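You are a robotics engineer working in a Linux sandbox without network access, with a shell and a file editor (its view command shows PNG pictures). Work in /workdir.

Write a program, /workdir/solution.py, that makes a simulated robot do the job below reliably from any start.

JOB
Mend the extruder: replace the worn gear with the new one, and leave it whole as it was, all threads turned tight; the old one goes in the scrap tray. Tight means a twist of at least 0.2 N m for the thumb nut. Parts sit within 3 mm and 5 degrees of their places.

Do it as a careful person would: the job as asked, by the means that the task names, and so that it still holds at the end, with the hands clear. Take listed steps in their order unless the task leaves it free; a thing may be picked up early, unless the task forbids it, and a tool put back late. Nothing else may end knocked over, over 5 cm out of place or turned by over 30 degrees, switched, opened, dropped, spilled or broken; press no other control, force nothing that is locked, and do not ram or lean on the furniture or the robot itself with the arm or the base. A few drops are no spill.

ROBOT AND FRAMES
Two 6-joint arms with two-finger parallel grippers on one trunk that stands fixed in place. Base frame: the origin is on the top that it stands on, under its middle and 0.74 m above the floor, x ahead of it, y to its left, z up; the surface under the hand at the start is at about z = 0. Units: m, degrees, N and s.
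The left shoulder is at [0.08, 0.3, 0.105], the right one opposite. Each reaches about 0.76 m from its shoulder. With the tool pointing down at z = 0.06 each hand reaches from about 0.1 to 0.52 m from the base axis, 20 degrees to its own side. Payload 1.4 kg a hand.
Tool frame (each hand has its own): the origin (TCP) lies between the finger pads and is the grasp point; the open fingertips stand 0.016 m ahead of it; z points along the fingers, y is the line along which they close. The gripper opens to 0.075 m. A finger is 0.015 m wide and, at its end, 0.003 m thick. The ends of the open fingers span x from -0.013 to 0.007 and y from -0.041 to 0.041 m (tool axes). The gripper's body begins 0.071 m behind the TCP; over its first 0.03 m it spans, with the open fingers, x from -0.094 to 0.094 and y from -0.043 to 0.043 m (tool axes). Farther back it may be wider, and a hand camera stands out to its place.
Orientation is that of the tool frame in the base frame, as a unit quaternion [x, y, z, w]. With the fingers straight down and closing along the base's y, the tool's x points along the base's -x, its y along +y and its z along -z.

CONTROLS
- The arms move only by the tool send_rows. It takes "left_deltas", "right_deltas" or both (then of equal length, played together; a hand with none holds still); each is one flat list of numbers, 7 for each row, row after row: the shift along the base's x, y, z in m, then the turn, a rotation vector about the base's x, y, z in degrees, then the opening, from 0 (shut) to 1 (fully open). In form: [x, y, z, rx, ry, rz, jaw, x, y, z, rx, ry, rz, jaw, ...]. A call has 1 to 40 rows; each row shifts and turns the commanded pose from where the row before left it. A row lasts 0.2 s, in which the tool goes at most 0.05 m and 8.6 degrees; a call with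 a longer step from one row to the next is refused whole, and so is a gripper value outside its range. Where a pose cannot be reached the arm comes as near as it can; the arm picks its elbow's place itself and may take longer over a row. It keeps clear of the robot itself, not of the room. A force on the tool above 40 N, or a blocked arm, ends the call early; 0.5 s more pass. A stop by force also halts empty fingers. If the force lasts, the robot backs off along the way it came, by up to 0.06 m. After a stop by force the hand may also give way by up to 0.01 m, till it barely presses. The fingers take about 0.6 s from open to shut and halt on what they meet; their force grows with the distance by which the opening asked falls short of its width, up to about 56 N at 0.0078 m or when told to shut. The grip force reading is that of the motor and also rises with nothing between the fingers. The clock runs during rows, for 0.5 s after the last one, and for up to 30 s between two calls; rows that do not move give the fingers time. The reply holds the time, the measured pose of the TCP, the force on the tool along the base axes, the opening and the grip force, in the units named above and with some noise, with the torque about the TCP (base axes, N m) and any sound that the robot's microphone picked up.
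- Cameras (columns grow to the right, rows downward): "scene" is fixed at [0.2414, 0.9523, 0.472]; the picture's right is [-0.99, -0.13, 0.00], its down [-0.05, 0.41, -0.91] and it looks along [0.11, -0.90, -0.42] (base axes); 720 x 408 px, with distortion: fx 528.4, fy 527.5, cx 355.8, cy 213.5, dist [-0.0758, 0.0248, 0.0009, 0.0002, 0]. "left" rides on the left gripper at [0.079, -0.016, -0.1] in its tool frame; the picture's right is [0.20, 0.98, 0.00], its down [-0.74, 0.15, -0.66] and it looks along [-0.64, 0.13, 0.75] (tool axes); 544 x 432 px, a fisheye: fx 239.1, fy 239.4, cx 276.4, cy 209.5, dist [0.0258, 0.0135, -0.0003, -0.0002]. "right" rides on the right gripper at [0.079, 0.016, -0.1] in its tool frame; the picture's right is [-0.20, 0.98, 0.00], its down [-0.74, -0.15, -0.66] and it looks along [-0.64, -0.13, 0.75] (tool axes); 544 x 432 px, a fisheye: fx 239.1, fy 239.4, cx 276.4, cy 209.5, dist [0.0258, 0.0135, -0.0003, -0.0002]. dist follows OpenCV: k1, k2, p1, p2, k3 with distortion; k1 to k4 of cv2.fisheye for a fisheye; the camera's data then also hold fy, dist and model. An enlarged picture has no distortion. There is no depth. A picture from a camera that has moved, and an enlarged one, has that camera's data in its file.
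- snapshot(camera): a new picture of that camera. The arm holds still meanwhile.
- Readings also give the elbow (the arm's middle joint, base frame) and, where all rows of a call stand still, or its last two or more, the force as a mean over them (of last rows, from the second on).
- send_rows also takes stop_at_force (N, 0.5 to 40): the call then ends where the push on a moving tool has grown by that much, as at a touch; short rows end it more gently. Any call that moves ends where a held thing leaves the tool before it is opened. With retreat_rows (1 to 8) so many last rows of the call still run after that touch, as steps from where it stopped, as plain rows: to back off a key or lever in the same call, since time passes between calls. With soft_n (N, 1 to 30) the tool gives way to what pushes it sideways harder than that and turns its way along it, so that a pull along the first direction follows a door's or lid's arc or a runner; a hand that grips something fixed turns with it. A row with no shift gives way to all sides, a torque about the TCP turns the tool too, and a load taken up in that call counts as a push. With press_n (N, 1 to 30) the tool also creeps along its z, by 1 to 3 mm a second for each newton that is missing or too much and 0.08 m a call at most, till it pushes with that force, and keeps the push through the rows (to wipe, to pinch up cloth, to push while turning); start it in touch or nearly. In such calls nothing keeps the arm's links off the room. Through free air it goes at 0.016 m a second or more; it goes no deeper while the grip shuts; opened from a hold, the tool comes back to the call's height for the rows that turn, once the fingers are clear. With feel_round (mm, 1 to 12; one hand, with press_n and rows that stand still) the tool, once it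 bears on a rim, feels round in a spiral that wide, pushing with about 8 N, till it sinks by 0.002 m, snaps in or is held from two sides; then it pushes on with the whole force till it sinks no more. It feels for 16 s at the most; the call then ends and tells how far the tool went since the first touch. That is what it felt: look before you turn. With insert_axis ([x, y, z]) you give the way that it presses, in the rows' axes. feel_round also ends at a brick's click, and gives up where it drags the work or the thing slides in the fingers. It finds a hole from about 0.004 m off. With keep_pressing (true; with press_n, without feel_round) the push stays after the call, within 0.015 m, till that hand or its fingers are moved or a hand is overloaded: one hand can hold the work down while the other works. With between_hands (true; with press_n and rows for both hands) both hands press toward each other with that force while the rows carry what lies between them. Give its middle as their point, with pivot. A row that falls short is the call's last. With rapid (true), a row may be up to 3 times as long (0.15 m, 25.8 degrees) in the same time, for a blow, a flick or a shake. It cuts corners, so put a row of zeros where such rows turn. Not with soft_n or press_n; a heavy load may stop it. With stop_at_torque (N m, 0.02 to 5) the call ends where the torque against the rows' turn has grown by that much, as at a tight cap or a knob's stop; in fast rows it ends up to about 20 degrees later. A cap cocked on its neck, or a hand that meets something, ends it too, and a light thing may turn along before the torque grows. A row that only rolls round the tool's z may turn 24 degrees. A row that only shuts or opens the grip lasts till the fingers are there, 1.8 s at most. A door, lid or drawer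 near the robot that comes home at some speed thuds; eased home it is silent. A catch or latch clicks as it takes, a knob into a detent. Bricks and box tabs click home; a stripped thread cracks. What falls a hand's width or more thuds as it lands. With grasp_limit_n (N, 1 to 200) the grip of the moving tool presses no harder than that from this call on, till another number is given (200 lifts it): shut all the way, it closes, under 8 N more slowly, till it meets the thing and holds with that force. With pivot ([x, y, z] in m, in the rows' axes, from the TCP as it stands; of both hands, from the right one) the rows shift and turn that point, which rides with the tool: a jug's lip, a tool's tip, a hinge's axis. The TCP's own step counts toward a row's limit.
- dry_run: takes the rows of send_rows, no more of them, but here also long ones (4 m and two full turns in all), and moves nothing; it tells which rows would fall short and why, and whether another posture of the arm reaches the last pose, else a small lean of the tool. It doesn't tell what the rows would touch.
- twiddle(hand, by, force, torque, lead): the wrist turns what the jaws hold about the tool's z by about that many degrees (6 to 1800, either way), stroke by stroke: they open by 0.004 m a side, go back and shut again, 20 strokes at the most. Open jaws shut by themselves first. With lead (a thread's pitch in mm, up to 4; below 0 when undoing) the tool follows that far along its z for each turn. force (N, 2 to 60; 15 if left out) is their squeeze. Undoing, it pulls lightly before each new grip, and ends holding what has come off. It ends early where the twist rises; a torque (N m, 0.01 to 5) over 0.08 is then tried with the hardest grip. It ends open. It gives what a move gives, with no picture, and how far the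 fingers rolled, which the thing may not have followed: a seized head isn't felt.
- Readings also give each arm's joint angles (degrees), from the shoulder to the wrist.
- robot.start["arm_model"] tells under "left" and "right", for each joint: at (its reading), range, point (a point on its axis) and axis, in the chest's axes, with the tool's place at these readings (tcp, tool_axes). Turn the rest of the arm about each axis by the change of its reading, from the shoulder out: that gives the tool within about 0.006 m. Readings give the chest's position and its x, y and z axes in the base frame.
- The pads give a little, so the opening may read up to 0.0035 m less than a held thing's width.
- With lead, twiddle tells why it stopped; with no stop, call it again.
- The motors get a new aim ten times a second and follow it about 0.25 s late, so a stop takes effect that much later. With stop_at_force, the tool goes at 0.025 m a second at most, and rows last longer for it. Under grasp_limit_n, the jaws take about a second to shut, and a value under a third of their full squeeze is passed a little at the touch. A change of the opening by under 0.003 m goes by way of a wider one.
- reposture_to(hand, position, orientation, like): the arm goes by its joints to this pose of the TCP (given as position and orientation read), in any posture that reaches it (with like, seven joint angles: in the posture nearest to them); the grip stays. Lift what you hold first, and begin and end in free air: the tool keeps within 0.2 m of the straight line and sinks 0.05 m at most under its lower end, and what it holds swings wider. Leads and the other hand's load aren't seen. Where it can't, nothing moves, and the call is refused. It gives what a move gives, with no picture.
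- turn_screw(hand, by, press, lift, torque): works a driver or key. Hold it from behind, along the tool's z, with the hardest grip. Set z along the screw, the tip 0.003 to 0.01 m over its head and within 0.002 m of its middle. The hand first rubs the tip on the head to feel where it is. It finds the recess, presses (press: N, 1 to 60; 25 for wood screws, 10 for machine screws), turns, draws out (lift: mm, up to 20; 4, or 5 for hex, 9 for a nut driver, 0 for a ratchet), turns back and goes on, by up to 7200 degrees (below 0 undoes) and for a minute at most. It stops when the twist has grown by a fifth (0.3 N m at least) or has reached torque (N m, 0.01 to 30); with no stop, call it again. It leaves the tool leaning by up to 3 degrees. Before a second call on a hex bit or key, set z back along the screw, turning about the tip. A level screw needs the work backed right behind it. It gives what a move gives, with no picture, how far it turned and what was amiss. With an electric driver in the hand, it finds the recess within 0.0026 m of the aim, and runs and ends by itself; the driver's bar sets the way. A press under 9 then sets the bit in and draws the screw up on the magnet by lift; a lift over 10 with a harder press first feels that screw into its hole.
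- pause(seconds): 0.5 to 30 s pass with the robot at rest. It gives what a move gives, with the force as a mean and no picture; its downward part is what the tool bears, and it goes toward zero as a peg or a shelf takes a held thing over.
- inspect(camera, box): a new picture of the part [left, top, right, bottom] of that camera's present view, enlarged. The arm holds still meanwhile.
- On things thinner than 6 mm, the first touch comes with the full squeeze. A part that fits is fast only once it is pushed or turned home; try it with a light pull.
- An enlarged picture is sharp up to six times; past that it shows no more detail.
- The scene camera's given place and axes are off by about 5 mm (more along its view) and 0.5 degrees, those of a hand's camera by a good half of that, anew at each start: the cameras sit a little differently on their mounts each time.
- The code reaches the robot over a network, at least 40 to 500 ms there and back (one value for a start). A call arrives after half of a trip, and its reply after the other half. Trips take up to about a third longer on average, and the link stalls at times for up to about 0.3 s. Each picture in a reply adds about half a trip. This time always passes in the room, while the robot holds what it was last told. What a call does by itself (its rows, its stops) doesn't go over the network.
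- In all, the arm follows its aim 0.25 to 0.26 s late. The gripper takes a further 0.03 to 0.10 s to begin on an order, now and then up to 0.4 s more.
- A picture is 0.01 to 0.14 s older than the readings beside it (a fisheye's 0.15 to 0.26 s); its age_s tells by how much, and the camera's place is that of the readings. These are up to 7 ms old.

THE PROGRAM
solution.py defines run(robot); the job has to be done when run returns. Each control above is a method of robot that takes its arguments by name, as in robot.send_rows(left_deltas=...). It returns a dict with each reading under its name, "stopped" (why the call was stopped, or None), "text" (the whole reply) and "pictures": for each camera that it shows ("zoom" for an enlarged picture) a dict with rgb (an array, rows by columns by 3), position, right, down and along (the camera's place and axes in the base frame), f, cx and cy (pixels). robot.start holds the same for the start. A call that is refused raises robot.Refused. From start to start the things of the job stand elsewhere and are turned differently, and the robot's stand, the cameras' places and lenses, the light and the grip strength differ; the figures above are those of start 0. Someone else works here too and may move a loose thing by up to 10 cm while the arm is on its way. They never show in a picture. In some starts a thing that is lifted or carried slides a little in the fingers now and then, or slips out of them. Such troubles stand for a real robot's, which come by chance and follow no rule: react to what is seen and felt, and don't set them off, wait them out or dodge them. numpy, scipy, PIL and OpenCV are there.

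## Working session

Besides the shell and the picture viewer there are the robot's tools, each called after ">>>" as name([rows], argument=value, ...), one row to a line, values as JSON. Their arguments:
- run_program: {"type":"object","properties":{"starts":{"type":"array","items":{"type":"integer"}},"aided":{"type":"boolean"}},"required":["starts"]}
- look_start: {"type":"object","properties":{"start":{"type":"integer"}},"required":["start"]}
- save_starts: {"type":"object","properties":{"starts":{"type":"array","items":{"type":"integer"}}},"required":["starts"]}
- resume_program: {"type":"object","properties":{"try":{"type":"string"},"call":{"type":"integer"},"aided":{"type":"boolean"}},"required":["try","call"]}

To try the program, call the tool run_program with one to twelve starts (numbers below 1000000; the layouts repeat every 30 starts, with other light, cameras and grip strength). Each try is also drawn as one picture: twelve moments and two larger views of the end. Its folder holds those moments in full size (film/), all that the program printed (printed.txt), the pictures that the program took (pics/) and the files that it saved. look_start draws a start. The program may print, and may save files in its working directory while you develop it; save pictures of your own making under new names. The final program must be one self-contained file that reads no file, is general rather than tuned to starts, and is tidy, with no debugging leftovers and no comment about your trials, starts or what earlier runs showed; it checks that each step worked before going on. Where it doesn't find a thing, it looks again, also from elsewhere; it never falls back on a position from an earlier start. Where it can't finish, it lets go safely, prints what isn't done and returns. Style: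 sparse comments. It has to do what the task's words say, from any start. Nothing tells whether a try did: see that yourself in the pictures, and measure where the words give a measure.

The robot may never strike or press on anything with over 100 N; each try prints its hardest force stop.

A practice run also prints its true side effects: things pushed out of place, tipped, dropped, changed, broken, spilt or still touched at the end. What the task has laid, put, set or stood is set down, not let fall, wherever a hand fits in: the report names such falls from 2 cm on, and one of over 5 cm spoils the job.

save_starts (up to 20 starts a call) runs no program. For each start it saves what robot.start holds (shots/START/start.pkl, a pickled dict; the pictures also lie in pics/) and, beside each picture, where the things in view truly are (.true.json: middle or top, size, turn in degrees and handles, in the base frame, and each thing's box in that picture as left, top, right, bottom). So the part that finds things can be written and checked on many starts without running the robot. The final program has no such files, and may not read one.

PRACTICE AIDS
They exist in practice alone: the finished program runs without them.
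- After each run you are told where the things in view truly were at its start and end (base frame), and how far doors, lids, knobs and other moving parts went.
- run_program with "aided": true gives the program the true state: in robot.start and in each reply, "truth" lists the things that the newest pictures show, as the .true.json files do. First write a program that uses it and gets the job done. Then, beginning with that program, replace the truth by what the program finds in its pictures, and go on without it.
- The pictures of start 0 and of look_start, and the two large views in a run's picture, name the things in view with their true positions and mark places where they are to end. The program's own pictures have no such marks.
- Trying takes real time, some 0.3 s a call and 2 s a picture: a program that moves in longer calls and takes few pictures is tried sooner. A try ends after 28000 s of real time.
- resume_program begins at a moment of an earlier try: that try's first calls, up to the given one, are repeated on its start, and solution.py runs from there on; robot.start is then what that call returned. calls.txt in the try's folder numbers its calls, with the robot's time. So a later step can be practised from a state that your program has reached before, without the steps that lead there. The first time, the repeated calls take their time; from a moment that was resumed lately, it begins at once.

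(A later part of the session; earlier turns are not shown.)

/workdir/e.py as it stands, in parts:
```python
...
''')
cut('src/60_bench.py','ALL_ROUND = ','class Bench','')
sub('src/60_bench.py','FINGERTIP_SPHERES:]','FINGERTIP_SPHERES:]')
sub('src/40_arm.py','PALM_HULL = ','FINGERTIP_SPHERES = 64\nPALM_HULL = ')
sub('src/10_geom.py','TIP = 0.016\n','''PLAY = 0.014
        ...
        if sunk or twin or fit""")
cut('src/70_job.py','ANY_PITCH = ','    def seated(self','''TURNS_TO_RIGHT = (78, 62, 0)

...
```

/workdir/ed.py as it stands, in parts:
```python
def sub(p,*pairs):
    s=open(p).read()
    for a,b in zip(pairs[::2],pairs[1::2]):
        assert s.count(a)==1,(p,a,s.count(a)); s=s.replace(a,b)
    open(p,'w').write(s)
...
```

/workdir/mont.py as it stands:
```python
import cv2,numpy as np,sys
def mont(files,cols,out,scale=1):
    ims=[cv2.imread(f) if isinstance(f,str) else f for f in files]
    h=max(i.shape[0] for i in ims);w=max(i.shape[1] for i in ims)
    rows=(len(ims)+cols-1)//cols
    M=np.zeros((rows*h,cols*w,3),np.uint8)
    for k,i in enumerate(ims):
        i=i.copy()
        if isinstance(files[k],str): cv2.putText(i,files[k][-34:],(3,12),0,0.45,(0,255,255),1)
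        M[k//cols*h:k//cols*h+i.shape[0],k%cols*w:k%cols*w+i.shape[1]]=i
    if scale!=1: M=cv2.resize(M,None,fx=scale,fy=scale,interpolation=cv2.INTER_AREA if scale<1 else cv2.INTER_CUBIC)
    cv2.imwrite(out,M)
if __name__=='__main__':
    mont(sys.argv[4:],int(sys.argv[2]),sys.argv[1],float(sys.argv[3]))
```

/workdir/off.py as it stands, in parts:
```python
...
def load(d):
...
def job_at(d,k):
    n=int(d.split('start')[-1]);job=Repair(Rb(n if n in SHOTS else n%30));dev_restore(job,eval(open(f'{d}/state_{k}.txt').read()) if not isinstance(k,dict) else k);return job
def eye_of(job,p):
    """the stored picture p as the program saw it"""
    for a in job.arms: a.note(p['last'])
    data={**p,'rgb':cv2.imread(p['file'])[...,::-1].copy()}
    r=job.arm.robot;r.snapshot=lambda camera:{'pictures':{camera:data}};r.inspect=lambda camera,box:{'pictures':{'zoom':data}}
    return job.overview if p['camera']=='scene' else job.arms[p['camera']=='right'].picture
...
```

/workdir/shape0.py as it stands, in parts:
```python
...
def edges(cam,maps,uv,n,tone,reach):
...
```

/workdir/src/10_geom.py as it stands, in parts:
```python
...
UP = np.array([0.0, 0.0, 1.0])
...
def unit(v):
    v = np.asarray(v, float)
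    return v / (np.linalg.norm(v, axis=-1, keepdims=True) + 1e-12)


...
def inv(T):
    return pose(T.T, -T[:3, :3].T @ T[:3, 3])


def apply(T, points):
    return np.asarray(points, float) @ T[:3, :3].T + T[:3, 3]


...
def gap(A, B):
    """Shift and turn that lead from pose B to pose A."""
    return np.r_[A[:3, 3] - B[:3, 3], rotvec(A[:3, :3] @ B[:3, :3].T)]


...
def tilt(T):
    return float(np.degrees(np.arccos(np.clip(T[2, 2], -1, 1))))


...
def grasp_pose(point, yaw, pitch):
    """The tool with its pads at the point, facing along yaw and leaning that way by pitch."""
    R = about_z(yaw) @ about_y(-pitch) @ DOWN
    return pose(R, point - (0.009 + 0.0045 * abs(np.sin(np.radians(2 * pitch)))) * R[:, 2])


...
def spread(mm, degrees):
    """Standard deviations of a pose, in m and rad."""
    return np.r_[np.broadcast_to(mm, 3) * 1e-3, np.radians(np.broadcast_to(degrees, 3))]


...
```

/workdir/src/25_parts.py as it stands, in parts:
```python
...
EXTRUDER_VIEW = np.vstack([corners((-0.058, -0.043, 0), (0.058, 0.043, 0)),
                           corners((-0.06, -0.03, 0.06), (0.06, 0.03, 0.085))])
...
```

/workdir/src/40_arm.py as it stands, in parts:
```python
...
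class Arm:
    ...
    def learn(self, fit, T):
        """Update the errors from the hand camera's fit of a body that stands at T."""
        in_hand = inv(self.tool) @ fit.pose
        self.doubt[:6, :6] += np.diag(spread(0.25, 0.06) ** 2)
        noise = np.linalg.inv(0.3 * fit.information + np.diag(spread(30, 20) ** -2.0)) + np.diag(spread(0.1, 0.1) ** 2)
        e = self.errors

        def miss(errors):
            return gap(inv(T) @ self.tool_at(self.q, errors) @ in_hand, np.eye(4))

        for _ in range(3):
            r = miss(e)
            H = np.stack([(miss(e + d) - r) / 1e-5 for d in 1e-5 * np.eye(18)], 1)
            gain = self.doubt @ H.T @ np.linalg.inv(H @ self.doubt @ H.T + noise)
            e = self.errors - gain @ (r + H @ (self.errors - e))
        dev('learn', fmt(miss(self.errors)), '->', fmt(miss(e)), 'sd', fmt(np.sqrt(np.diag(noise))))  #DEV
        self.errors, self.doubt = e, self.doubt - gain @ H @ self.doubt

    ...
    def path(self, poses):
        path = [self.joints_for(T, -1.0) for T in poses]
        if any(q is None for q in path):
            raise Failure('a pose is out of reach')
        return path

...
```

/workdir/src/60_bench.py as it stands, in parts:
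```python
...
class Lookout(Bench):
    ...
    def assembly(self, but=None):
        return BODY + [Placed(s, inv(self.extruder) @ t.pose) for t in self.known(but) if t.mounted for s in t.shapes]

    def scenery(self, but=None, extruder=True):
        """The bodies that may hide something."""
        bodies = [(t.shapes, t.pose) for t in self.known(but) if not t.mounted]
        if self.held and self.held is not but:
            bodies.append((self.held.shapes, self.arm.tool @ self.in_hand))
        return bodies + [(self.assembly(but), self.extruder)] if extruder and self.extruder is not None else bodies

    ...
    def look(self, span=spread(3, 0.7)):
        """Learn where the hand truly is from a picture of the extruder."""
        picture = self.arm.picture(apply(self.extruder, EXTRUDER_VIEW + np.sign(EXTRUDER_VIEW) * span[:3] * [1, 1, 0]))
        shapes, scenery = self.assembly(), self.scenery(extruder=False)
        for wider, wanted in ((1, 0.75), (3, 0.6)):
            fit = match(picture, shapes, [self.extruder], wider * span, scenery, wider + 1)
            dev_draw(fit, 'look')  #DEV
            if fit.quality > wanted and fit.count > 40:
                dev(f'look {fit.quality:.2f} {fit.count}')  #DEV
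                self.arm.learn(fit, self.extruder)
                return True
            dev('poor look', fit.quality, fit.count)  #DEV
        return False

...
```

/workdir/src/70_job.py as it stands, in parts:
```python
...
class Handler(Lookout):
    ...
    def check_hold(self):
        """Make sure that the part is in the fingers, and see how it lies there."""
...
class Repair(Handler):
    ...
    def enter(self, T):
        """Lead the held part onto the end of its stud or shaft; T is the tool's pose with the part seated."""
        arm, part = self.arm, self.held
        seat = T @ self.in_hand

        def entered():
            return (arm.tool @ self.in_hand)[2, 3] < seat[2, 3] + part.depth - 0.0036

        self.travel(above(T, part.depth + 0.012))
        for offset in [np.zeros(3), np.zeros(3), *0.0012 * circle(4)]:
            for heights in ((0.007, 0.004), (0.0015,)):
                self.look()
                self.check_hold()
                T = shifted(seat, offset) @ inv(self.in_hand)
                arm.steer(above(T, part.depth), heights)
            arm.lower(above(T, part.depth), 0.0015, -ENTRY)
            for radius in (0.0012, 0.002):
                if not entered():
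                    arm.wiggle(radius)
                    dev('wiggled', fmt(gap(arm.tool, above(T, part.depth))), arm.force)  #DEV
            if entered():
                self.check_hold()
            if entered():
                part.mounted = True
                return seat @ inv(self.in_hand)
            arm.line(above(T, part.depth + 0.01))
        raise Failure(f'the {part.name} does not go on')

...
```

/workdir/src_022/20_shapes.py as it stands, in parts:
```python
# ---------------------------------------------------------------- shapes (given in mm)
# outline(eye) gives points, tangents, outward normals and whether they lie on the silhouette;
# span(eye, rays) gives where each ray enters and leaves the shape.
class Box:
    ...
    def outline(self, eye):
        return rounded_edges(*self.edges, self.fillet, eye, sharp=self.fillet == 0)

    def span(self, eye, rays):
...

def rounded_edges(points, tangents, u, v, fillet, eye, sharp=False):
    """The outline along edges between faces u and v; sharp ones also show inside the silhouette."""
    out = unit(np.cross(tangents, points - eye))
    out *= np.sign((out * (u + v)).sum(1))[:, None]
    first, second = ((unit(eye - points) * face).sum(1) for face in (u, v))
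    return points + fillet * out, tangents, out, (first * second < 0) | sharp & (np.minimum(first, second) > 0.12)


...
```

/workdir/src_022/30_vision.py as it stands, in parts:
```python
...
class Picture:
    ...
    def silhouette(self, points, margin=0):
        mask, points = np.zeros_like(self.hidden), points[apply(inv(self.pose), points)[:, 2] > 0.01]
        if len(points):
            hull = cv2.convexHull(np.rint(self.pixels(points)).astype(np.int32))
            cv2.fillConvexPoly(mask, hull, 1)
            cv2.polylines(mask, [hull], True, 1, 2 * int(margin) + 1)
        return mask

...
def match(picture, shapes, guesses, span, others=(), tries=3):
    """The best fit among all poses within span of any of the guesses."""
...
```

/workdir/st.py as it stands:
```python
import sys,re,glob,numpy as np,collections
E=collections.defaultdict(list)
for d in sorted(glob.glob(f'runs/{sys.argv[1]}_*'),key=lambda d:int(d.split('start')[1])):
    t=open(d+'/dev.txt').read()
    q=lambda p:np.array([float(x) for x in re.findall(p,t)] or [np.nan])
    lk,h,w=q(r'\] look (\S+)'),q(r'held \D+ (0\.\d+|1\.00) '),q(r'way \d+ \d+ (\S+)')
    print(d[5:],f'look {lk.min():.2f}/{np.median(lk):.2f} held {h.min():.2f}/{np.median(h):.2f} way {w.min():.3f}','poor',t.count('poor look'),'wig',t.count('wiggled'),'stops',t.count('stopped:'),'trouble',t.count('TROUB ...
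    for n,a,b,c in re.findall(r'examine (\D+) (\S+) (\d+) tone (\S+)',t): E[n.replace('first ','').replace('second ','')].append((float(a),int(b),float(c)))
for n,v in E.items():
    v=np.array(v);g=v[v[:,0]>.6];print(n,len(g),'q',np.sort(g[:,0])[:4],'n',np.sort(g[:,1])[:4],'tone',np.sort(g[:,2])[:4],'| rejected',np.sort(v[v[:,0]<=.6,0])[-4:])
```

```bash
cd /workdir; python3 st.py 023 | cut -c1-150; n=$(grep -n "STATE 6" runs/023_start13/dev.txt | cut -d: -f1); sed -n "$((n-6)),$((n+75))p" runs/023_start13/dev.txt | cut -c1-150
```

```text
023_start0 look 0.83/0.90 held 0.82/0.90 way 0.005 poor 0 wig 0 stops 4 trouble 10 thread [nan] side [1.04 0.71] | Giving up: there is no room to
023_start2 look 0.76/0.86 held 0.74/0.82 way 0.006 poor 0 wig 0 stops 7 trouble 5 thread [6.1 6. ] side [1.05 0.65] | The extruder is mended.
023_start4 look 0.80/0.88 held 0.74/0.93 way 0.003 poor 0 wig 0 stops 10 trouble 8 thread [5.7 4.9] side [1.02 0.67] | The extruder is mended.
023_start7 look 0.84/0.92 held 0.81/0.93 way 0.006 poor 0 wig 0 stops 6 trouble 4 thread [5.9 5.7] side [1.1  0.71] | The extruder is mended.
023_start8 look 0.69/0.86 held 0.82/0.91 way 0.006 poor 1 wig 0 stops 9 trouble 8 thread [5.9 6.2] side [1.03 0.67] | The extruder is mended.
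023_start11 look 0.84/0.91 held 0.80/0.91 way 0.006 poor 0 wig 0 stops 6 trouble 4 thread [6.6 5.9] side [1.08 0.71] | The extruder is mended.
023_start13 look 0.72/0.84 held 0.70/0.83 way 0.002 poor 2 wig 60 stops 8 trouble 13 thread [nan] side [1.03 0.66] | Giving up: the first thumb nut
023_start14 look 0.73/0.90 held 0.81/0.92 way 0.006 poor 1 wig 0 stops 6 trouble 4 thread [6.2 6.1] side [1.04 0.7 ] | The extruder is mended.
023_start18 look 0.83/0.90 held 0.70/0.90 way 0.007 poor 0 wig 0 stops 8 trouble 6 thread [5.6 5.9] side [1.08 0.71] | The extruder is mended.
023_start22 look 0.83/0.86 held 0.90/0.90 way -0.001 poor 0 wig 0 stops 1 trouble 8 thread [nan] side [nan] | Giving up: there is no room to
023_start25 look 0.80/0.85 held 0.78/0.89 way 0.004 poor 0 wig 0 stops 4 trouble 3 thread [5.8 6.2] side [0.68 1.  ] | The extruder is mended.
023_start28 look 0.76/0.88 held 0.67/0.89 way 0.006 poor 0 wig 0 stops 7 trouble 5 thread [5.6 5.5] side [1.07 0.69] | The extruder is mended.
leaflet 12 q [0.9  0.95 0.96 0.99] n [284. 415. 443. 483.] tone [0.48 0.5  0.52 0.54] | rejected []
extruder 12 q [0.83 0.85 0.85 0.86] n [597. 598. 603. 615.] tone [0.21 0.21 0.25 0.27] | rejected []
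scrap tray 49 q [0.7  0.72 0.76 0.79] n [108. 110. 112. 117.] tone [0.72 0.75 0.76 0.8 ] | rejected []
new gear 121 q [0.63 0.63 0.66 0.7 ] n [12. 17. 25. 26.] tone [0.13 0.15 0.15 0.16] | rejected [0.57 0.57 0.58 0.6 ]
thumb nut 202 q [0.69 0.72 0.73 0.74] n [22. 59. 67. 69.] tone [0.53 0.75 0.81 0.83] | rejected [0.52 0.53 0.58 0.6 ]
cover 64 q [0.86 0.87 0.9  0.91] n [106. 119. 121. 126.] tone [0.8  0.89 0.9  0.92] | rejected [0.6]
worn gear 34 q [0.61 0.63 0.65 0.7 ] n [55. 62. 95. 99.] tone [0.04 0.05 0.11 0.12] | rejected [0.54 0.56 0.57 0.58]
[347] lower 0.0 [0.27 -0.02 1.98 -0.17 0.05 -0.22] [-0.6  0.8 -0.4]
[348] lower -2.0 [0.17 0.03 2.13 -0.19 0.03 -0.22] [ 0.3 -0.5  5.1]
[349] lower -4.0 [0.10 0.33 3.84 -0.27 -0.13 -0.22] [ 1.6 -2.1  9.5]
[353] examine cover 0.96 207 tone 0.92 tilt 0 [283.5, 72.4, 66.4]
[353] measure [0.46 -0.06 0.41 0.28 0.00 -0.23]
[353]   truth cover est-true [0.5 2.4 0.4] tilt 0.3 0
[353] STATE 6
[353] strokes 0 18
[353] plan first thumb nut tilt 0>0 lean 0>0 w 0.027 [ 0.  0. 11.] 2.77 1.31
[354] way 2 15 0.026 of 0.020
[356] examine first thumb nut 0.82 128 tone 1.00 tilt 0 [183.2, 111.3, 8.1]
[356] measure [0.10 -1.14 -0.65 -0.22 0.09 0.00]
[356]   truth first thumb nut est-true [0.2 2.3 0.1] tilt 0.2 0
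[357] steer [0.56 -0.84 -0.01 0.12 -0.08 -0.12] [-0.2  0.6  1.6]
[359] gripped 0.0255 [0.84 -0.73 -0.66 0.03 -0.03 0.02] [-0.2 -0.1  0.1]
[361] held first thumb nut 0.74 75 [-0.37 1.24 0.06 -0.16 0.19 0.00]
[361] way 2 33 0.012 of 0.011
[363] poor look 0.7438271604938271 241
[363] look 0.75 244
[363] learn [-2.22 -0.82 -5.12 1.21 -0.16 0.05] -> [-1.08 -0.05 -3.65 0.91 -0.21 0.05] sd [0.26 0.17 0.59 0.21 0.21 0.16]
[364] held first thumb nut 0.86 87 [-0.02 0.01 0.04 0.01 0.01 -0.00]
[365] steer [0.24 -0.04 -0.71 -0.13 0.19 0.17] [-2.3  1.2 -1. ]
[366] steer [-0.22 0.72 -0.44 0.07 -0.07 -0.15] [ 0.6  0.7 -0.3]
[367] look 0.77 238
[367] learn [-0.13 -0.15 -2.63 0.76 -0.09 -0.15] -> [-0.33 0.04 -1.66 0.54 -0.09 -0.09] sd [0.25 0.16 0.54 0.20 0.21 0.16]
[368] held first thumb nut 0.78 79 [-0.02 -0.00 0.03 -0.14 0.09 0.00]
[369] steer [0.21 -0.34 0.91 0.02 0.03 -0.19] [ 0.6 -0.2  0.9]
[370] lower -1.0 [0.19 -1.07 1.15 -0.17 -0.08 -0.23] [-0.4  2.3  0. ]
[371] lower -3.5 [0.03 -1.36 0.95 -0.13 -0.15 -0.23] [-0.2  0.6  0.7]
[372] lower -6.0 [0.21 -1.08 2.91 -0.26 -0.15 -0.13] [ 2.6 -2.3  8. ]
[373] wiggled [0.30 -0.95 -3.13 -0.33 -0.30 -0.03] [ 0.8 -0.5  8.2]
[374] wiggled [0.45 -0.79 -3.01 -0.53 -0.16 -0.10] [ 2.5 -2.4  6.1]
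[376] look 0.78 242
[376] learn [-0.62 0.09 -1.66 0.43 -0.21 0.07] -> [-0.29 0.04 -1.16 0.33 -0.17 0.05] sd [0.25 0.16 0.55 0.20 0.21 0.15]
[377] held first thumb nut 0.76 76 [-0.05 0.00 -0.10 0.35 0.50 -0.00]
[378] steer [-1.52 0.85 0.72 -0.16 0.37 -0.12] [-0.5  1.   0.2]
[379] steer [-0.24 -0.06 0.10 -0.07 0.02 -0.13] [0.4 0.4 1.7]
[380] look 0.79 237
[380] learn [0.53 0.16 -1.39 0.23 -0.05 -0.18] -> [-0.02 0.03 -0.78 0.17 -0.03 -0.12] sd [0.25 0.16 0.53 0.20 0.20 0.15]
[381] held first thumb nut 0.81 81 [0.01 0.01 -0.01 0.01 -0.02 -0.00]
[382] steer [-0.27 0.42 1.49 -0.13 0.05 -0.10] [ 2.3 -3.4  3.9]
[383] lower -1.0 [1.35 -0.56 1.01 -0.42 -0.12 0.00] [0.2 0.2 0.7]
[384] lower -3.5 [0.96 -0.77 1.67 -0.35 -0.03 -0.03] [ 2.4 -2.7  5.5]
[385] lower -6.0 [0.61 -0.87 3.77 -0.48 -0.03 -0.07] [ 2.6 -2.  10.9]
[386] wiggled [0.48 -1.11 -2.62 -0.59 -0.08 0.00] [-2.9  4.1  8.5]
[387] wiggled [0.29 -1.22 -2.65 -0.57 -0.11 0.06] [ 3.1 -0.1 10.5]
[389] look 0.80 244
[389] learn [-1.06 -0.00 -0.54 0.34 -0.09 0.01] -> [-0.32 0.05 -0.53 0.26 -0.09 0.01] sd [0.25 0.16 0.52 0.20 0.20 0.15]
[390] held first thumb nut 0.83 84 [-0.13 0.02 0.10 0.57 0.26 -0.00]
[391] steer [-0.24 0.32 1.19 0.02 0.11 0.09] [-0.5  1.1 -1.5]
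[392] steer [-0.13 0.66 0.85 -0.03 0.09 0.19] [-0.6 -0.4  1.1]
[393] look 0.81 240
[393] learn [-0.80 0.04 -0.60 0.12 -0.06 0.16] -> [-0.25 0.00 -0.46 0.09 -0.06 0.11] sd [0.25 0.16 0.52 0.20 0.20 0.15]
[394] held first thumb nut 0.81 82 [-0.01 -0.00 0.01 0.02 0.03 -0.00]
[395] steer [-1.65 -0.12 1.64 0.02 0.03 -0.10] [ 0.8 -0.3  6.1]
[396] lower -1.0 [-1.08 -1.85 1.41 -0.53 -0.21 -0.11] [0.2 0.8 0.2]
[397] lower -3.5 [-0.77 -1.57 1.96 -0.60 -0.11 -0.07] [ 2.7 -2.6  5.4]
[398] lower -6.0 [-1.26 -1.83 3.73 -0.57 -0.09 -0.10] [ 2.2 -2.3 11.2]
[399] wiggled [-1.36 -1.74 -2.43 -0.57 0.08 -0.07] [ 1.3  0.6 11. ]
[400] wiggled [-1.01 -1.65 -2.42 -0.53 -0.03 -0.10] [ 2.8 -0.6 11. ]
[402] look 0.80 240
[402] learn [-0.46 0.05 -0.23 0.07 -0.01 0.04] -> [-0.14 0.01 -0.20 0.05 -0.02 0.03] sd [0.25 0.16 0.52 0.20 0.20 0.15]
[403] held first thumb nut 0.79 80 [-0.08 0.01 -0.07 0.40 0.13 -0.00]
[404] steer [0.11 0.15 0.40 0.34 -0.02 -0.06] [ 0.5 -0.4  1.7]
[405] steer [-0.66 0.36 0.72 0.37 0.00 -0.15] [ 0.7 -0.3  0.8]
[406] look 0.82 232
[406] learn [1.30 0.23 0.34 -0.13 0.08 -0.19] -> [0.34 0.03 0.40 -0.11 0.08 -0.13] sd [0.25 0.16 0.54 0.20 0.20 0.15]
[407] held first thumb nut 0.77 78 [-0.01 0.00 0.02 0.02 0.03 -0.00]
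[408] steer [-0.60 1.00 1.70 -0.05 0.18 -0.16] [ 1.8 -1.1  9. ]
[409] lower -1.0 [-0.74 1.11 3.50 -0.36 0.23 -0.06] [ 1.9  0.5 12.8]
[410] lower -3.5 [-1.17 0.78 5.63 -0.51 0.12 -0.16] [ 1.5  1.6 15.2]
[411] wiggled [-0.96 0.37 1.99 -0.75 0.25 -0.12] [ 0.   2.6 15.2]
[412] wiggled [0.33 -2.13 -1.69 -1.06 0.30 -0.03] [ 3.  -2.1  5.4]
[414] look 0.83 239
[414] learn [-0.65 -0.34 0.09 -0.08 -0.02 0.10] -> [-0.14 -0.08 -0.03 -0.04 -0.03 0.07] sd [0.25 0.16 0.53 0.20 0.20 0.15]
[415] held first thumb nut 0.82 82 [-0.06 0.01 -0.06 0.36 -0.25 0.00]
[416] steer [-0.82 0.85 0.29 0.08 0.36 -0.09] [ 1.6 -2.1  1.3]
[417] steer [-0.69 1.09 0.97 0.21 0.12 0.31] [ 1.9 -1.4  0.2]
[418] look 0.85 235
[418] learn [1.44 0.24 0.47 -0.10 0.03 -0.21] -> [0.40 0.04 0.47 -0.09 0.05 -0.14] sd [0.25 0.16 0.55 0.20 0.20 0.15]
[419] held first thumb nut 0.83 83 [0.00 0.01 -0.01 0.02 -0.05 -0.00]
[420] steer [0.03 0.67 1.89 -0.08 -0.26 -0.01] [ 3.2 -1.5  7.2]
```

```bash
cd /workdir && grep "look\|learn\|STATE\|DROP" runs/023_start13/dev.txt | head -52 | cut -c1-100; d=runs/023_start13; python3 mont.py v/a.jpg 3 1 $d/f*_363_* $d/f*_418_*
```

```text
[7] look 0.88 540
[7] learn [12.61 14.11 2.53 3.42 -0.63 1.20] -> [0.00 0.00 0.01 0.01 -0.00 0.00] sd [0.28 0.19 0.32 
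[9] look 0.89 558
[9] learn [1.07 -0.16 0.03 -0.07 0.01 -0.12] -> [0.00 0.00 0.01 -0.00 0.01 -0.04] sd [0.16 0.15 0.21
[11] look 0.83 514
[11] learn [1.33 -1.19 0.89 0.01 -0.08 -0.12] -> [0.08 -0.06 -0.01 -0.03 0.00 -0.06] sd [0.19 0.15 0
[20] STATE 0
[23] look 0.87 473
[23] learn [-0.86 0.64 -0.39 -0.09 -0.03 -0.00] -> [0.00 0.00 0.01 -0.02 -0.05 0.00] sd [0.24 0.20 0
[76] STATE 1
[79] look 0.92 420
[79] learn [-1.26 1.09 0.28 -0.05 0.07 -0.00] -> [-0.13 0.02 0.10 -0.04 0.00 -0.00] sd [0.20 0.15 0.
[133] STATE 2
[137] look 0.92 367
[137] learn [-0.70 -0.03 0.10 0.07 -0.02 0.19] -> [-0.12 0.02 0.07 0.05 -0.03 0.12] sd [0.17 0.14 0.
[145] DROP cover [0.307 0.129 0.111]
[151] STATE 3
[156] look 0.92 489
[156] learn [1.28 -0.06 0.16 -0.00 0.10 -0.17] -> [0.22 -0.02 -0.06 -0.00 0.09 -0.11] sd [0.19 0.13 
[164] DROP worn gear [0.311 0.098 0.137]
[215] STATE 4
[226] DROP new gear [0.289 0.119 0.136]
[242] DROP new gear [0.297 0.085 0.115]
[285] look 0.93 295
[285] learn [0.00 -0.12 -0.08 0.12 0.03 -0.07] -> [-0.00 -0.00 -0.04 0.09 0.02 -0.05] sd [0.19 0.13 
[289] look 0.90 273
[289] learn [-0.56 0.04 0.14 0.00 -0.14 0.12] -> [-0.09 0.02 0.14 0.01 -0.12 0.08] sd [0.19 0.14 0.3
[306] STATE 5
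[317] DROP cover [0.284 0.073 0.114]
[333] look 0.92 117
[333] learn [0.67 0.10 -1.20 0.15 0.98 -0.10] -> [-0.03 -0.06 -1.16 0.14 0.94 -0.10] sd [0.21 0.16 0
[337] look 0.93 115
[337] learn [-0.18 0.03 -0.78 0.23 0.96 -0.12] -> [-0.20 -0.04 -0.77 0.21 0.86 -0.11] sd [0.22 0.17 
[353] STATE 6
[363] poor look 0.7438271604938271 241
[363] look 0.75 244
[363] learn [-2.22 -0.82 -5.12 1.21 -0.16 0.05] -> [-1.08 -0.05 -3.65 0.91 -0.21 0.05] sd [0.26 0.17
[367] look 0.77 238
[367] learn [-0.13 -0.15 -2.63 0.76 -0.09 -0.15] -> [-0.33 0.04 -1.66 0.54 -0.09 -0.09] sd [0.25 0.1
[376] look 0.78 242
[376] learn [-0.62 0.09 -1.66 0.43 -0.21 0.07] -> [-0.29 0.04 -1.16 0.33 -0.17 0.05] sd [0.25 0.16 0
[380] look 0.79 237
[380] learn [0.53 0.16 -1.39 0.23 -0.05 -0.18] -> [-0.02 0.03 -0.78 0.17 -0.03 -0.12] sd [0.25 0.16 
[389] look 0.80 244
[389] learn [-1.06 -0.00 -0.54 0.34 -0.09 0.01] -> [-0.32 0.05 -0.53 0.26 -0.09 0.01] sd [0.25 0.16 
[393] look 0.81 240
[393] learn [-0.80 0.04 -0.60 0.12 -0.06 0.16] -> [-0.25 0.00 -0.46 0.09 -0.06 0.11] sd [0.25 0.16 0
[402] look 0.80 240
[402] learn [-0.46 0.05 -0.23 0.07 -0.01 0.04] -> [-0.14 0.01 -0.20 0.05 -0.02 0.03] sd [0.25 0.16 0
[406] look 0.82 232
[406] learn [1.30 0.23 0.34 -0.13 0.08 -0.19] -> [0.34 0.03 0.40 -0.11 0.08 -0.13] sd [0.25 0.16 0.5
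[414] look 0.83 239
```

View /workdir/v/a.jpg

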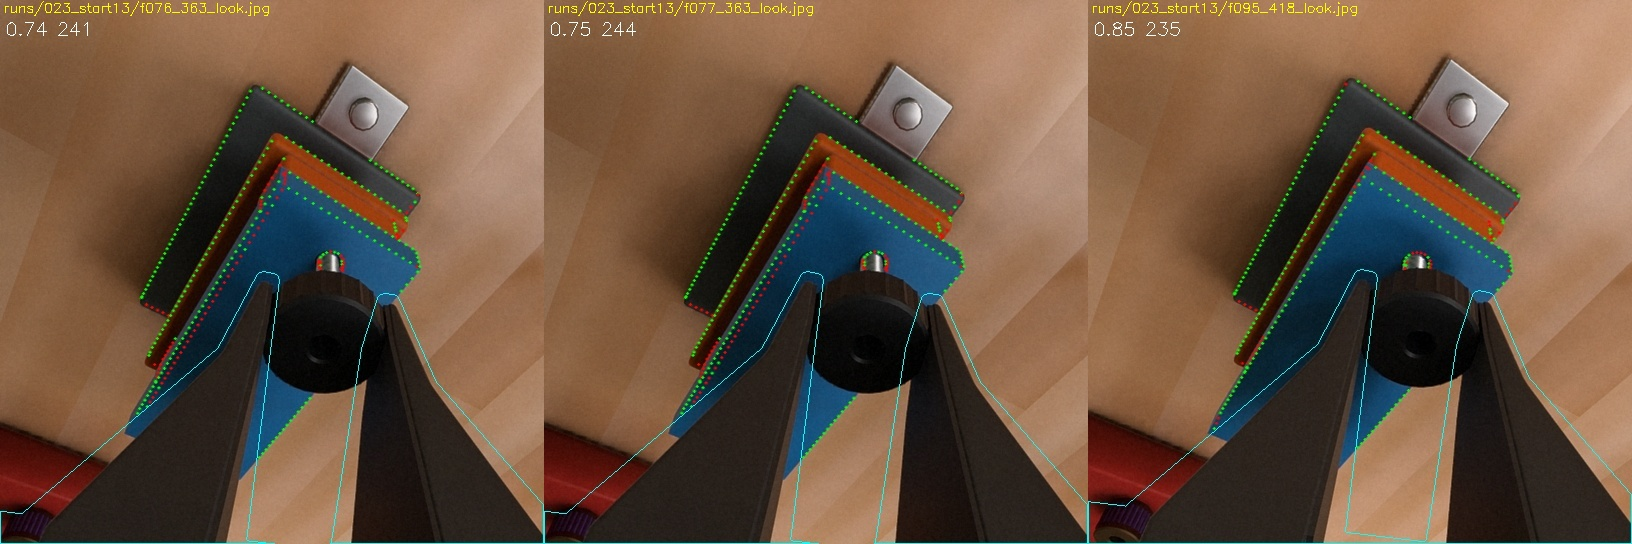

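```bash
cd /workdir && nproc && diff <(grep -A7 "^def rounded_edges" src_019/20_shapes.py) <(grep -A7 "^def rounded_edges" src/20_shapes.py); cat > t28.py <<'P'
exec(open('off.py').read())
import re,multiprocessing as mp
dev=lambda *a:None
dev_draw=lambda *a:None
def mk(mode):
    def f(points, tangents, u, v, fillet, eye, sharp=False):
        out = unit(np.cross(tangents, points - eye))
        out *= np.sign((out * (u + v)).sum(1))[:, None]
        a, b = ((unit(eye - points) * face).sum(1) for face in (u, v))
        lo,hi=np.minimum(a,b),np.maximum(a,b);keep=a*b<0
        if sharp:
            keep=[keep|(lo>.12),keep|(lo>0),(hi>.25)&((lo<.02)|(lo>.25)),hi>.25,hi>.4,hi>2][mode]
        return points + fillet * out, tangents, out, keep
    return f
def one(d):
    global rounded_edges
    out=[]
    if not os.path.exists(d+'/state_6.txt'): return out
    log,P=load(d);P={p['call']:p for p in P.values()};txt=open(d+'/dev.txt').read()
    ref=eval(open(d+'/state_3.txt').read())['arm']['errors']
    for k in (6,7):
        if f'STATE {k}' not in txt: continue
        seg=txt.split(f'STATE {k}')[1].split('STATE')[0]
        calls=[int(c) for c in re.findall(r'\[(\d+)\] look .*\n.*learn.*\n.*held',seg)][:2]
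        for c in calls:
            job=job_at(d,k);job.arm.errors=np.array(ref);eye=eye_of(job,P[c]);arm=job.arm
            job.held=job.nuts[k-6];job.in_hand=inv(grasp_pose(0.002*UP,0,180-tilt(arm.tool)))
            pic=eye(apply(job.extruder,EXTRUDER_VIEW));row=[]
            for m in range(6):
                rounded_edges=mk(m)
                fit=match(pic,job.assembly(),[job.extruder],spread(3,.7),job.scenery(extruder=False),2)
                T=job.extruder@inv(fit.pose)@arm.tool
                row.append([*(gap(T,arm.tool)[:3]*1000),fit.quality,fit.count])
            out.append((d,c,np.array(row)))
    return out
if __name__=='__main__':
    ds=[d for r in ('015','016','017','021','022','023') for d in sorted(glob.glob(f'runs/{r}_*'))]
    R=sum(mp.Pool().map(one,ds),[]);pickle.dump(R,open('t28.pkl','wb'))
    A=np.array([r[2] for r in R]);print(len(R))
    for m in range(6):
        z=A[:,m,2];l=np.hypot(A[:,m,0],A[:,m,1])
        print(m,'z pct',np.percentile(z,[0,2,10,50,90,98,100]),'lat',np.percentile(l,[50,90,98,100]),'q',np.percentile(A[:,m,3],[0,5,50]),'n',A[:,m,4].min())
P
time python3 t28.py
```

```text
2
5,6c5,6
<     first, second = (((eye - points) * face).sum(1) > 0 for face in (u, v))
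<     return points + fillet * out, tangents, out, first | second if sharp else first ^ second
---
>     first, second = ((unit(eye - points) * face).sum(1) for face in (u, v))
>     return points + fillet * out, tangents, out, (first * second < 0) | sharp & (np.minimum(first, second) > 0.12)
206
0 z pct [-2.16 -1.15 -0.65  0.12  0.91  1.31  4.42] lat [1.19 2.33 3.05 3.41] q [0.7  0.73 0.85] n 214.0
1 z pct [-2.16 -1.15 -0.65  0.07  0.87  1.21  4.37] lat [1.21 2.28 3.04 3.52] q [0.69 0.73 0.85] n 222.0
2 z pct [-2.16 -1.14 -0.66  0.18  1.18  4.08  4.58] lat [1.21 2.37 3.14 3.57] q [0.7  0.74 0.85] n 171.0
3 z pct [-2.16 -1.16 -0.65  0.1   0.88  1.19  1.33] lat [1.15 2.2  3.   3.57] q [0.7  0.74 0.85] n 193.0
4 z pct [-2.16 -1.15 -0.57  0.17  0.87  1.14  1.32] lat [1.08 2.13 2.95 3.44] q [0.69 0.73 0.85] n 168.0
5 z pct [-1.73 -0.92 -0.53  0.16  0.81  1.29  1.61] lat [1.12 2.25 2.99 3.44] q [0.69 0.75 0.85] n 124.0
real	4m47.234s
user	8m31.708s
sys	0m21.299s
```

```bash
cd /workdir && python3 - <<'P'
import pickle,numpy as np
np.set_printoptions(precision=2,suppress=True,linewidth=170)
for d,c,a in pickle.load(open('t28.pkl','rb')):
    if np.abs(a[[0,1,3,5],2]).max()>1.4 or a[3,3]<.72: print(d,c,a[:,2],a[:,3])
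P
cat t25.py; python3 - <<'P'
exec(open('/workdir/ed.py').read())
sub('/workdir/src/20_shapes.py','''(first * second < 0) | sharp & (np.minimum(first, second) > 0.12)''','''np.maximum(first, second) > 0.25 if sharp else first * second < 0''',
'''sharp ones also show inside the silhouette."""''','''sharp ones show wherever a face is in plain view."""')
P
time python3 t25.py | tail -15
```

```text
runs/015_start12 243 [4.38 4.37 3.64 0.75 0.68 0.96] [0.73 0.73 0.8  0.74 0.71 0.78]
runs/015_start12 247 [4.42 0.84 3.5  0.85 0.74 1.  ] [0.73 0.73 0.81 0.73 0.69 0.76]
runs/015_start12 305 [-0.48 -0.48 -0.52 -0.51 -0.43 -0.76] [0.71 0.71 0.7  0.7  0.72 0.71]
runs/017_start10 413 [-2.02 -2.02 -2.02 -2.02 -2.02 -1.56] [0.82 0.82 0.82 0.82 0.82 0.83]
runs/017_start10 417 [-2.16 -2.16 -2.16 -2.16 -2.16 -1.73] [0.86 0.86 0.86 0.86 0.86 0.88]
runs/021_start102 257 [-0.39 -0.37  2.66 -0.16 -0.12  0.81] [0.77 0.78 0.84 0.72 0.69 0.85]
runs/021_start523 251 [0.87 0.87 4.29 1.01 1.04 1.61] [0.87 0.87 0.85 0.83 0.82 0.9 ]
runs/022_start24 353 [ 0.16  0.16  0.16  0.16  0.16 -0.29] [0.71 0.71 0.71 0.71 0.71 0.86]
runs/022_start24 357 [-0.07 -0.07 -0.07 -0.07 -0.07 -0.15] [0.71 0.71 0.71 0.71 0.71 0.86]
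runs/023_start13 367 [4.01 0.81 3.53 0.85 0.77 0.96] [0.78 0.85 0.83 0.82 0.79 0.85]
exec(open('off.py').read())
dev=dev_draw=lambda *a:0
rng=np.random.default_rng(int(sys.argv[1]))
job=job_at('runs/021_start554',3);arm=job.arm;part=job.cover
for t in job.things:
    if t is not part: t.pose=None
job.extruder=pose(p=(2,2,0))
def render(C,T,region):
    P=apply(inv(C),region);xy=P[:,:2]/P[:,2:];lo,hi=xy.min(0),xy.max(0);f=544/(hi-lo).max();c=272-f*(lo+hi)/2
    im=np.zeros((1088,1088,3),np.uint8)+np.uint8((170,128,95))
    px=lambda X:np.int32(((lambda P:P[:,:2]/P[:,2:])(apply(inv(C)@T,X))*f+c+.25)*2*16)
    eye=apply(inv(T),C[:3,3]);H=part.hull
    for k in range(3):
        for s in(-1,1):
            F=H[H[:,k]*s>0]
            if (eye[k]-F[0,k])*s>0:
                sh=.75+.3*s*T[:3,k]@unit([.3,.2,1]);cv2.fillConvexPoly(im,cv2.convexHull(px(F)),tuple(float(x) for x in sh*np.array((28,95,145))),8,4)
                if k==2:
                    for x,r in((-40,3.5),(-12,4.5),(12,4.5),(40,3.5)): cv2.fillConvexPoly(im,px(([x,0,5*s]+r*circle(30))*1e-3),(25,52,85),8,4)
    im=cv2.GaussianBlur(cv2.resize(im,None,fx=.5,fy=.5,interpolation=cv2.INTER_AREA),(0,0),.7)+rng.normal(0,2,(544,544,3))
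    return Picture(dict(rgb=im,f=f,cx=c[0],cy=c[1],position=C[:3,3],right=C[:3,0],down=C[:3,1],along=C[:3,2]))
ok=[];t0=time.time()
for n in range(int(sys.argv[2])):
    kind=n%4;roll,pitch=[(rng.uniform(-30,30),rng.uniform(-12,12)),(rng.uniform(30,90)*rng.choice([-1,1]),rng.uniform(-5,5)),(rng.uniform(-10,10),rng.uniform(20,70)*rng.choice([-1,1])),(rng.uniform(-45,45),rng.uniform(-35,35))][kind]
    T=part.resting(about_z(rng.uniform(0,360))@about_y(pitch)@rot([np.radians(roll),0,0]),np.array([.4,.3,0]))
    C=grasp_pose(np.array([.4,.3,.15])+[*rng.uniform(-.05,.05,2),0],rng.uniform(-90,90),0)@arm.mount
    T=above(T,rng.normal()*.004);place=C[:3,3]+(T[:3,3]-C[:3,3])*(C[2,3]-.005)/(C[2,3]-T[2,3]);place=(place+T[:3,0]*rng.uniform(-.02,.02))*[1,1,0]
    part.pose=np.eye(4)
    f1=job.recognise(lambda r:render(C,T,r),part,place,True);part.pose=f1.pose
    place=part.pose[:3,3]*[1,1,0];h=apply(part.pose,part.hull)[:,2]
    C=grasp_pose(place+(h.max()+.05)*UP,0,0)@arm.mount
    f2=job.recognise(lambda r:render(C,T,r),part,place+max(0,h.min())*UP,True,([part.pose],part.span(8,5)))
    err=lambda f:(norm(gap(f.pose,T)[:3])*1000,np.degrees(np.arccos(np.abs(np.diag(inv(f.pose)@T)[:3]).min())))
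    good=f1.quality>.6 and f2.quality>.6 and max(err(f2))<3;ok.append(good)
    if not good: print(f'roll {roll:.0f} pitch {pitch:.0f} q {f1.quality:.2f} {f2.quality:.2f}',np.round(err(f1)),np.round(err(f2)))
print(np.reshape(ok,(-1,4)).mean(0),(time.time()-t0)/len(ok)/2)  File "<stdin>", line 3
    '''sharp ones also show inside the silhouette."""''','''sharp ones show wherever a face is in plain view."""')
                                                         ^
SyntaxError: unterminated triple-quoted string literal (detected at line 3)
Traceback (most recent call last):
  File "/workdir/t25.py", line 3, in <module>
    rng=np.random.default_rng(int(sys.argv[1]))
                                  ~~~~~~~~^^^
IndexError: list index out of range

real	0m0.499s
user	0m0.431s
sys	0m0.065s
```

```bash
cd /workdir && python3 - <<'P'
exec(open('/workdir/ed.py').read())
sub('src/20_shapes.py','(first * second < 0) | sharp & (np.minimum(first, second) > 0.12)','np.maximum(first, second) > 0.25 if sharp else first * second < 0',
'sharp ones also show inside the silhouette.','sharp ones show wherever a face is in plain view.')
sub('src/60_bench.py','((1, 0.75), (3, 0.6))','((1, 0.68), (3, 0.6))')
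sub('src/40_arm.py','spread(0.25, 0.06)','spread((0.25, 0.25, 0.12), 0.06)')
sub('src/70_job.py','''        def entered():
            return (arm.tool @ self.in_hand)[2, 3] < seat[2, 3] + part.depth - 0.0036
''','''        def entered(by):
            return (arm.tool @ self.in_hand)[2, 3] < seat[2, 3] + part.depth - by
''','if not entered():','if not entered(0.0036):','''            if entered():
                self.check_hold()
            if entered():
''','''            if entered(0.0026):
                self.check_hold()
            if entered(0.0026):
''')
P
(python3 t25.py 1 36 | tail -15) & (python3 t25.py 2 36 | tail -15); wait; grep -h -B1 "wiggled" $(ls runs/01[2-7]*/dev.txt runs/02[12]*/dev.txt) | cut -c1-90 | head -50
```

```text
roll -80 pitch -5 q 0.99 0.93 [0. 1.] [20.  5.]
roll -4 pitch 64 q 0.89 0.00 [0. 0.] [0. 0.]
roll 8 pitch 49 q 0.00 0.91 [0. 0.] [0. 0.]
roll -82 pitch -4 q 0.98 0.96 [2. 1.] [7. 6.]
[1.   0.78 0.78 1.  ] 7.7284513513247175
roll 27 pitch -11 q 1.00 0.76 [0. 0.] [2. 4.]
roll -66 pitch -4 q 1.00 0.70 [ 7. 10.] [37. 43.]
roll -64 pitch 1 q 0.67 0.70 [36. 38.] [36. 48.]
roll -22 pitch 7 q 0.60 0.99 [7. 5.] [0. 0.]
[0.89 0.78 1.   0.89] 7.873476713895798
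[337] lower -6.0 [-0.53 -0.05 4.31 -0.00 -0.29 0.09] [ 0.8 -0.4  9. ]
[338] wiggled [-0.35 0.40 -5.59 0.44 -0.07 -0.11] [-3.4  4.1  3.4]
--
[311] lower -3.5 [-0.23 0.24 1.94 -0.46 -0.21 0.21] [2.4 0.  7. ]
[312] wiggled [-0.19 0.62 -4.49 -0.07 0.18 -0.01] [ 2.2 -0.5 -0.5]
--
[248] lower -3.5 [-0.73 -0.35 2.38 0.22 -0.24 0.41] [ 2.5 -0.6  5.4]
[249] wiggled [-0.57 0.70 -4.13 0.69 -0.05 0.40] [ 3.6 -0.4  1.3]
--
[336] lower -6.0 [0.89 0.65 2.88 0.02 -0.30 -0.22] [-0.6  0.2  0.7]
[337] wiggled [0.32 1.18 -5.06 0.03 0.00 -0.11] [3.3 0.8 4.1]
--
[263] lower -3.5 [-0.81 -0.79 3.14 0.27 -0.06 -0.03] [ 2.5 -1.3  7.2]
[264] wiggled [0.18 0.76 -3.95 0.86 -0.07 -0.04] [ 1.8 -1.5 -1.4]
--
[319] lower -3.5 [0.03 -0.64 1.92 0.02 -0.24 0.21] [ 0.9 -0.4  6.4]
[320] wiggled [-1.29 -0.60 -3.76 0.39 -0.06 0.21] [ 2.6 -0.9 -2.2]
--
[324] lower -3.5 [0.32 0.23 2.46 -0.24 -0.03 -0.20] [ 1.9 -1.   5.7]
[325] wiggled [0.11 1.80 -4.60 0.15 0.03 -0.13] [-1.  -1.  -1.1]
--
[224] lower -3.5 [1.57 -0.59 3.17 -0.19 -0.14 0.04] [ 1.7 -2.5  8.3]
[225] wiggled [1.77 0.61 -3.56 0.32 0.08 0.28] [ 1.  -0.8 -0.8]
[226] wiggled [1.19 0.55 -4.84 -0.02 0.08 0.11] [ 2.2 -3.8 -0.1]
--
[305] lower -3.5 [-0.27 -0.02 1.88 -0.26 -0.23 -0.33] [1.7 0.5 7.2]
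[306] wiggled [-0.03 0.89 -4.57 0.03 -0.18 -0.19] [ 1.4 -1.5  0.3]
```

```bash
cd /workdir && python3 - <<'P'
exec(open('/workdir/ed.py').read())
sub('src/20_shapes.py','''def rounded_edges(points, tangents, u, v, fillet, eye, sharp=False):
    """The outline along edges between faces u and v; sharp ones show wherever a face is in plain view."""
''','''def rounded_edges(points, tangents, u, v, fillet, eye):
    """The outline along edges between faces u and v."""
''','''    first, second = ((unit(eye - points) * face).sum(1) for face in (u, v))
    return points + fillet * out, tangents, out, np.maximum(first, second) > 0.25 if sharp else first * second < 0
''','''    first, second = (((eye - points) * face).sum(1) > 0 for face in (u, v))
    return points + fillet * out, tangents, out, first ^ second
''','''        return rounded_edges(*self.edges, self.fillet, eye, sharp=self.fillet == 0)
''','''        points, tangents, outward, seen = rounded_edges(*self.edges, self.fillet, eye)
        if self.fillet == 0:
            # Sharp edges show round every face that looks wide enough to tell them apart.
            view, size, (u, v) = unit(eye - points), self.hi - self.lo, self.edges[2:]
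            seen = np.maximum(*((view * a).sum(1) * np.abs(b @ size) for a, b in ((u, v), (v, u)))) > 0.0025
        return points, tangents, outward, seen
''','and whether they lie on the silhouette;','and whether they show as edges;')
P
(python3 t25.py 1 36 | tail -15) & (python3 t25.py 2 36 | tail -15); wait
```

```text
roll 27 pitch -11 q 1.00 0.76 [0. 0.] [2. 4.]
roll -64 pitch 1 q 0.72 0.00 [0. 0.] [14.  3.]
roll -22 pitch 7 q 0.58 0.99 [7. 5.] [0. 0.]
[0.89 0.89 1.   0.89] 7.803245633840561
roll 34 pitch -3 q 0.57 0.99 [ 2. 12.] [1. 0.]
roll -80 pitch -5 q 0.99 0.90 [0. 0.] [20.  5.]
roll 86 pitch 2 q 1.00 0.97 [0. 0.] [1. 3.]
[1.   0.67 1.   1.  ] 7.808933960066901
```

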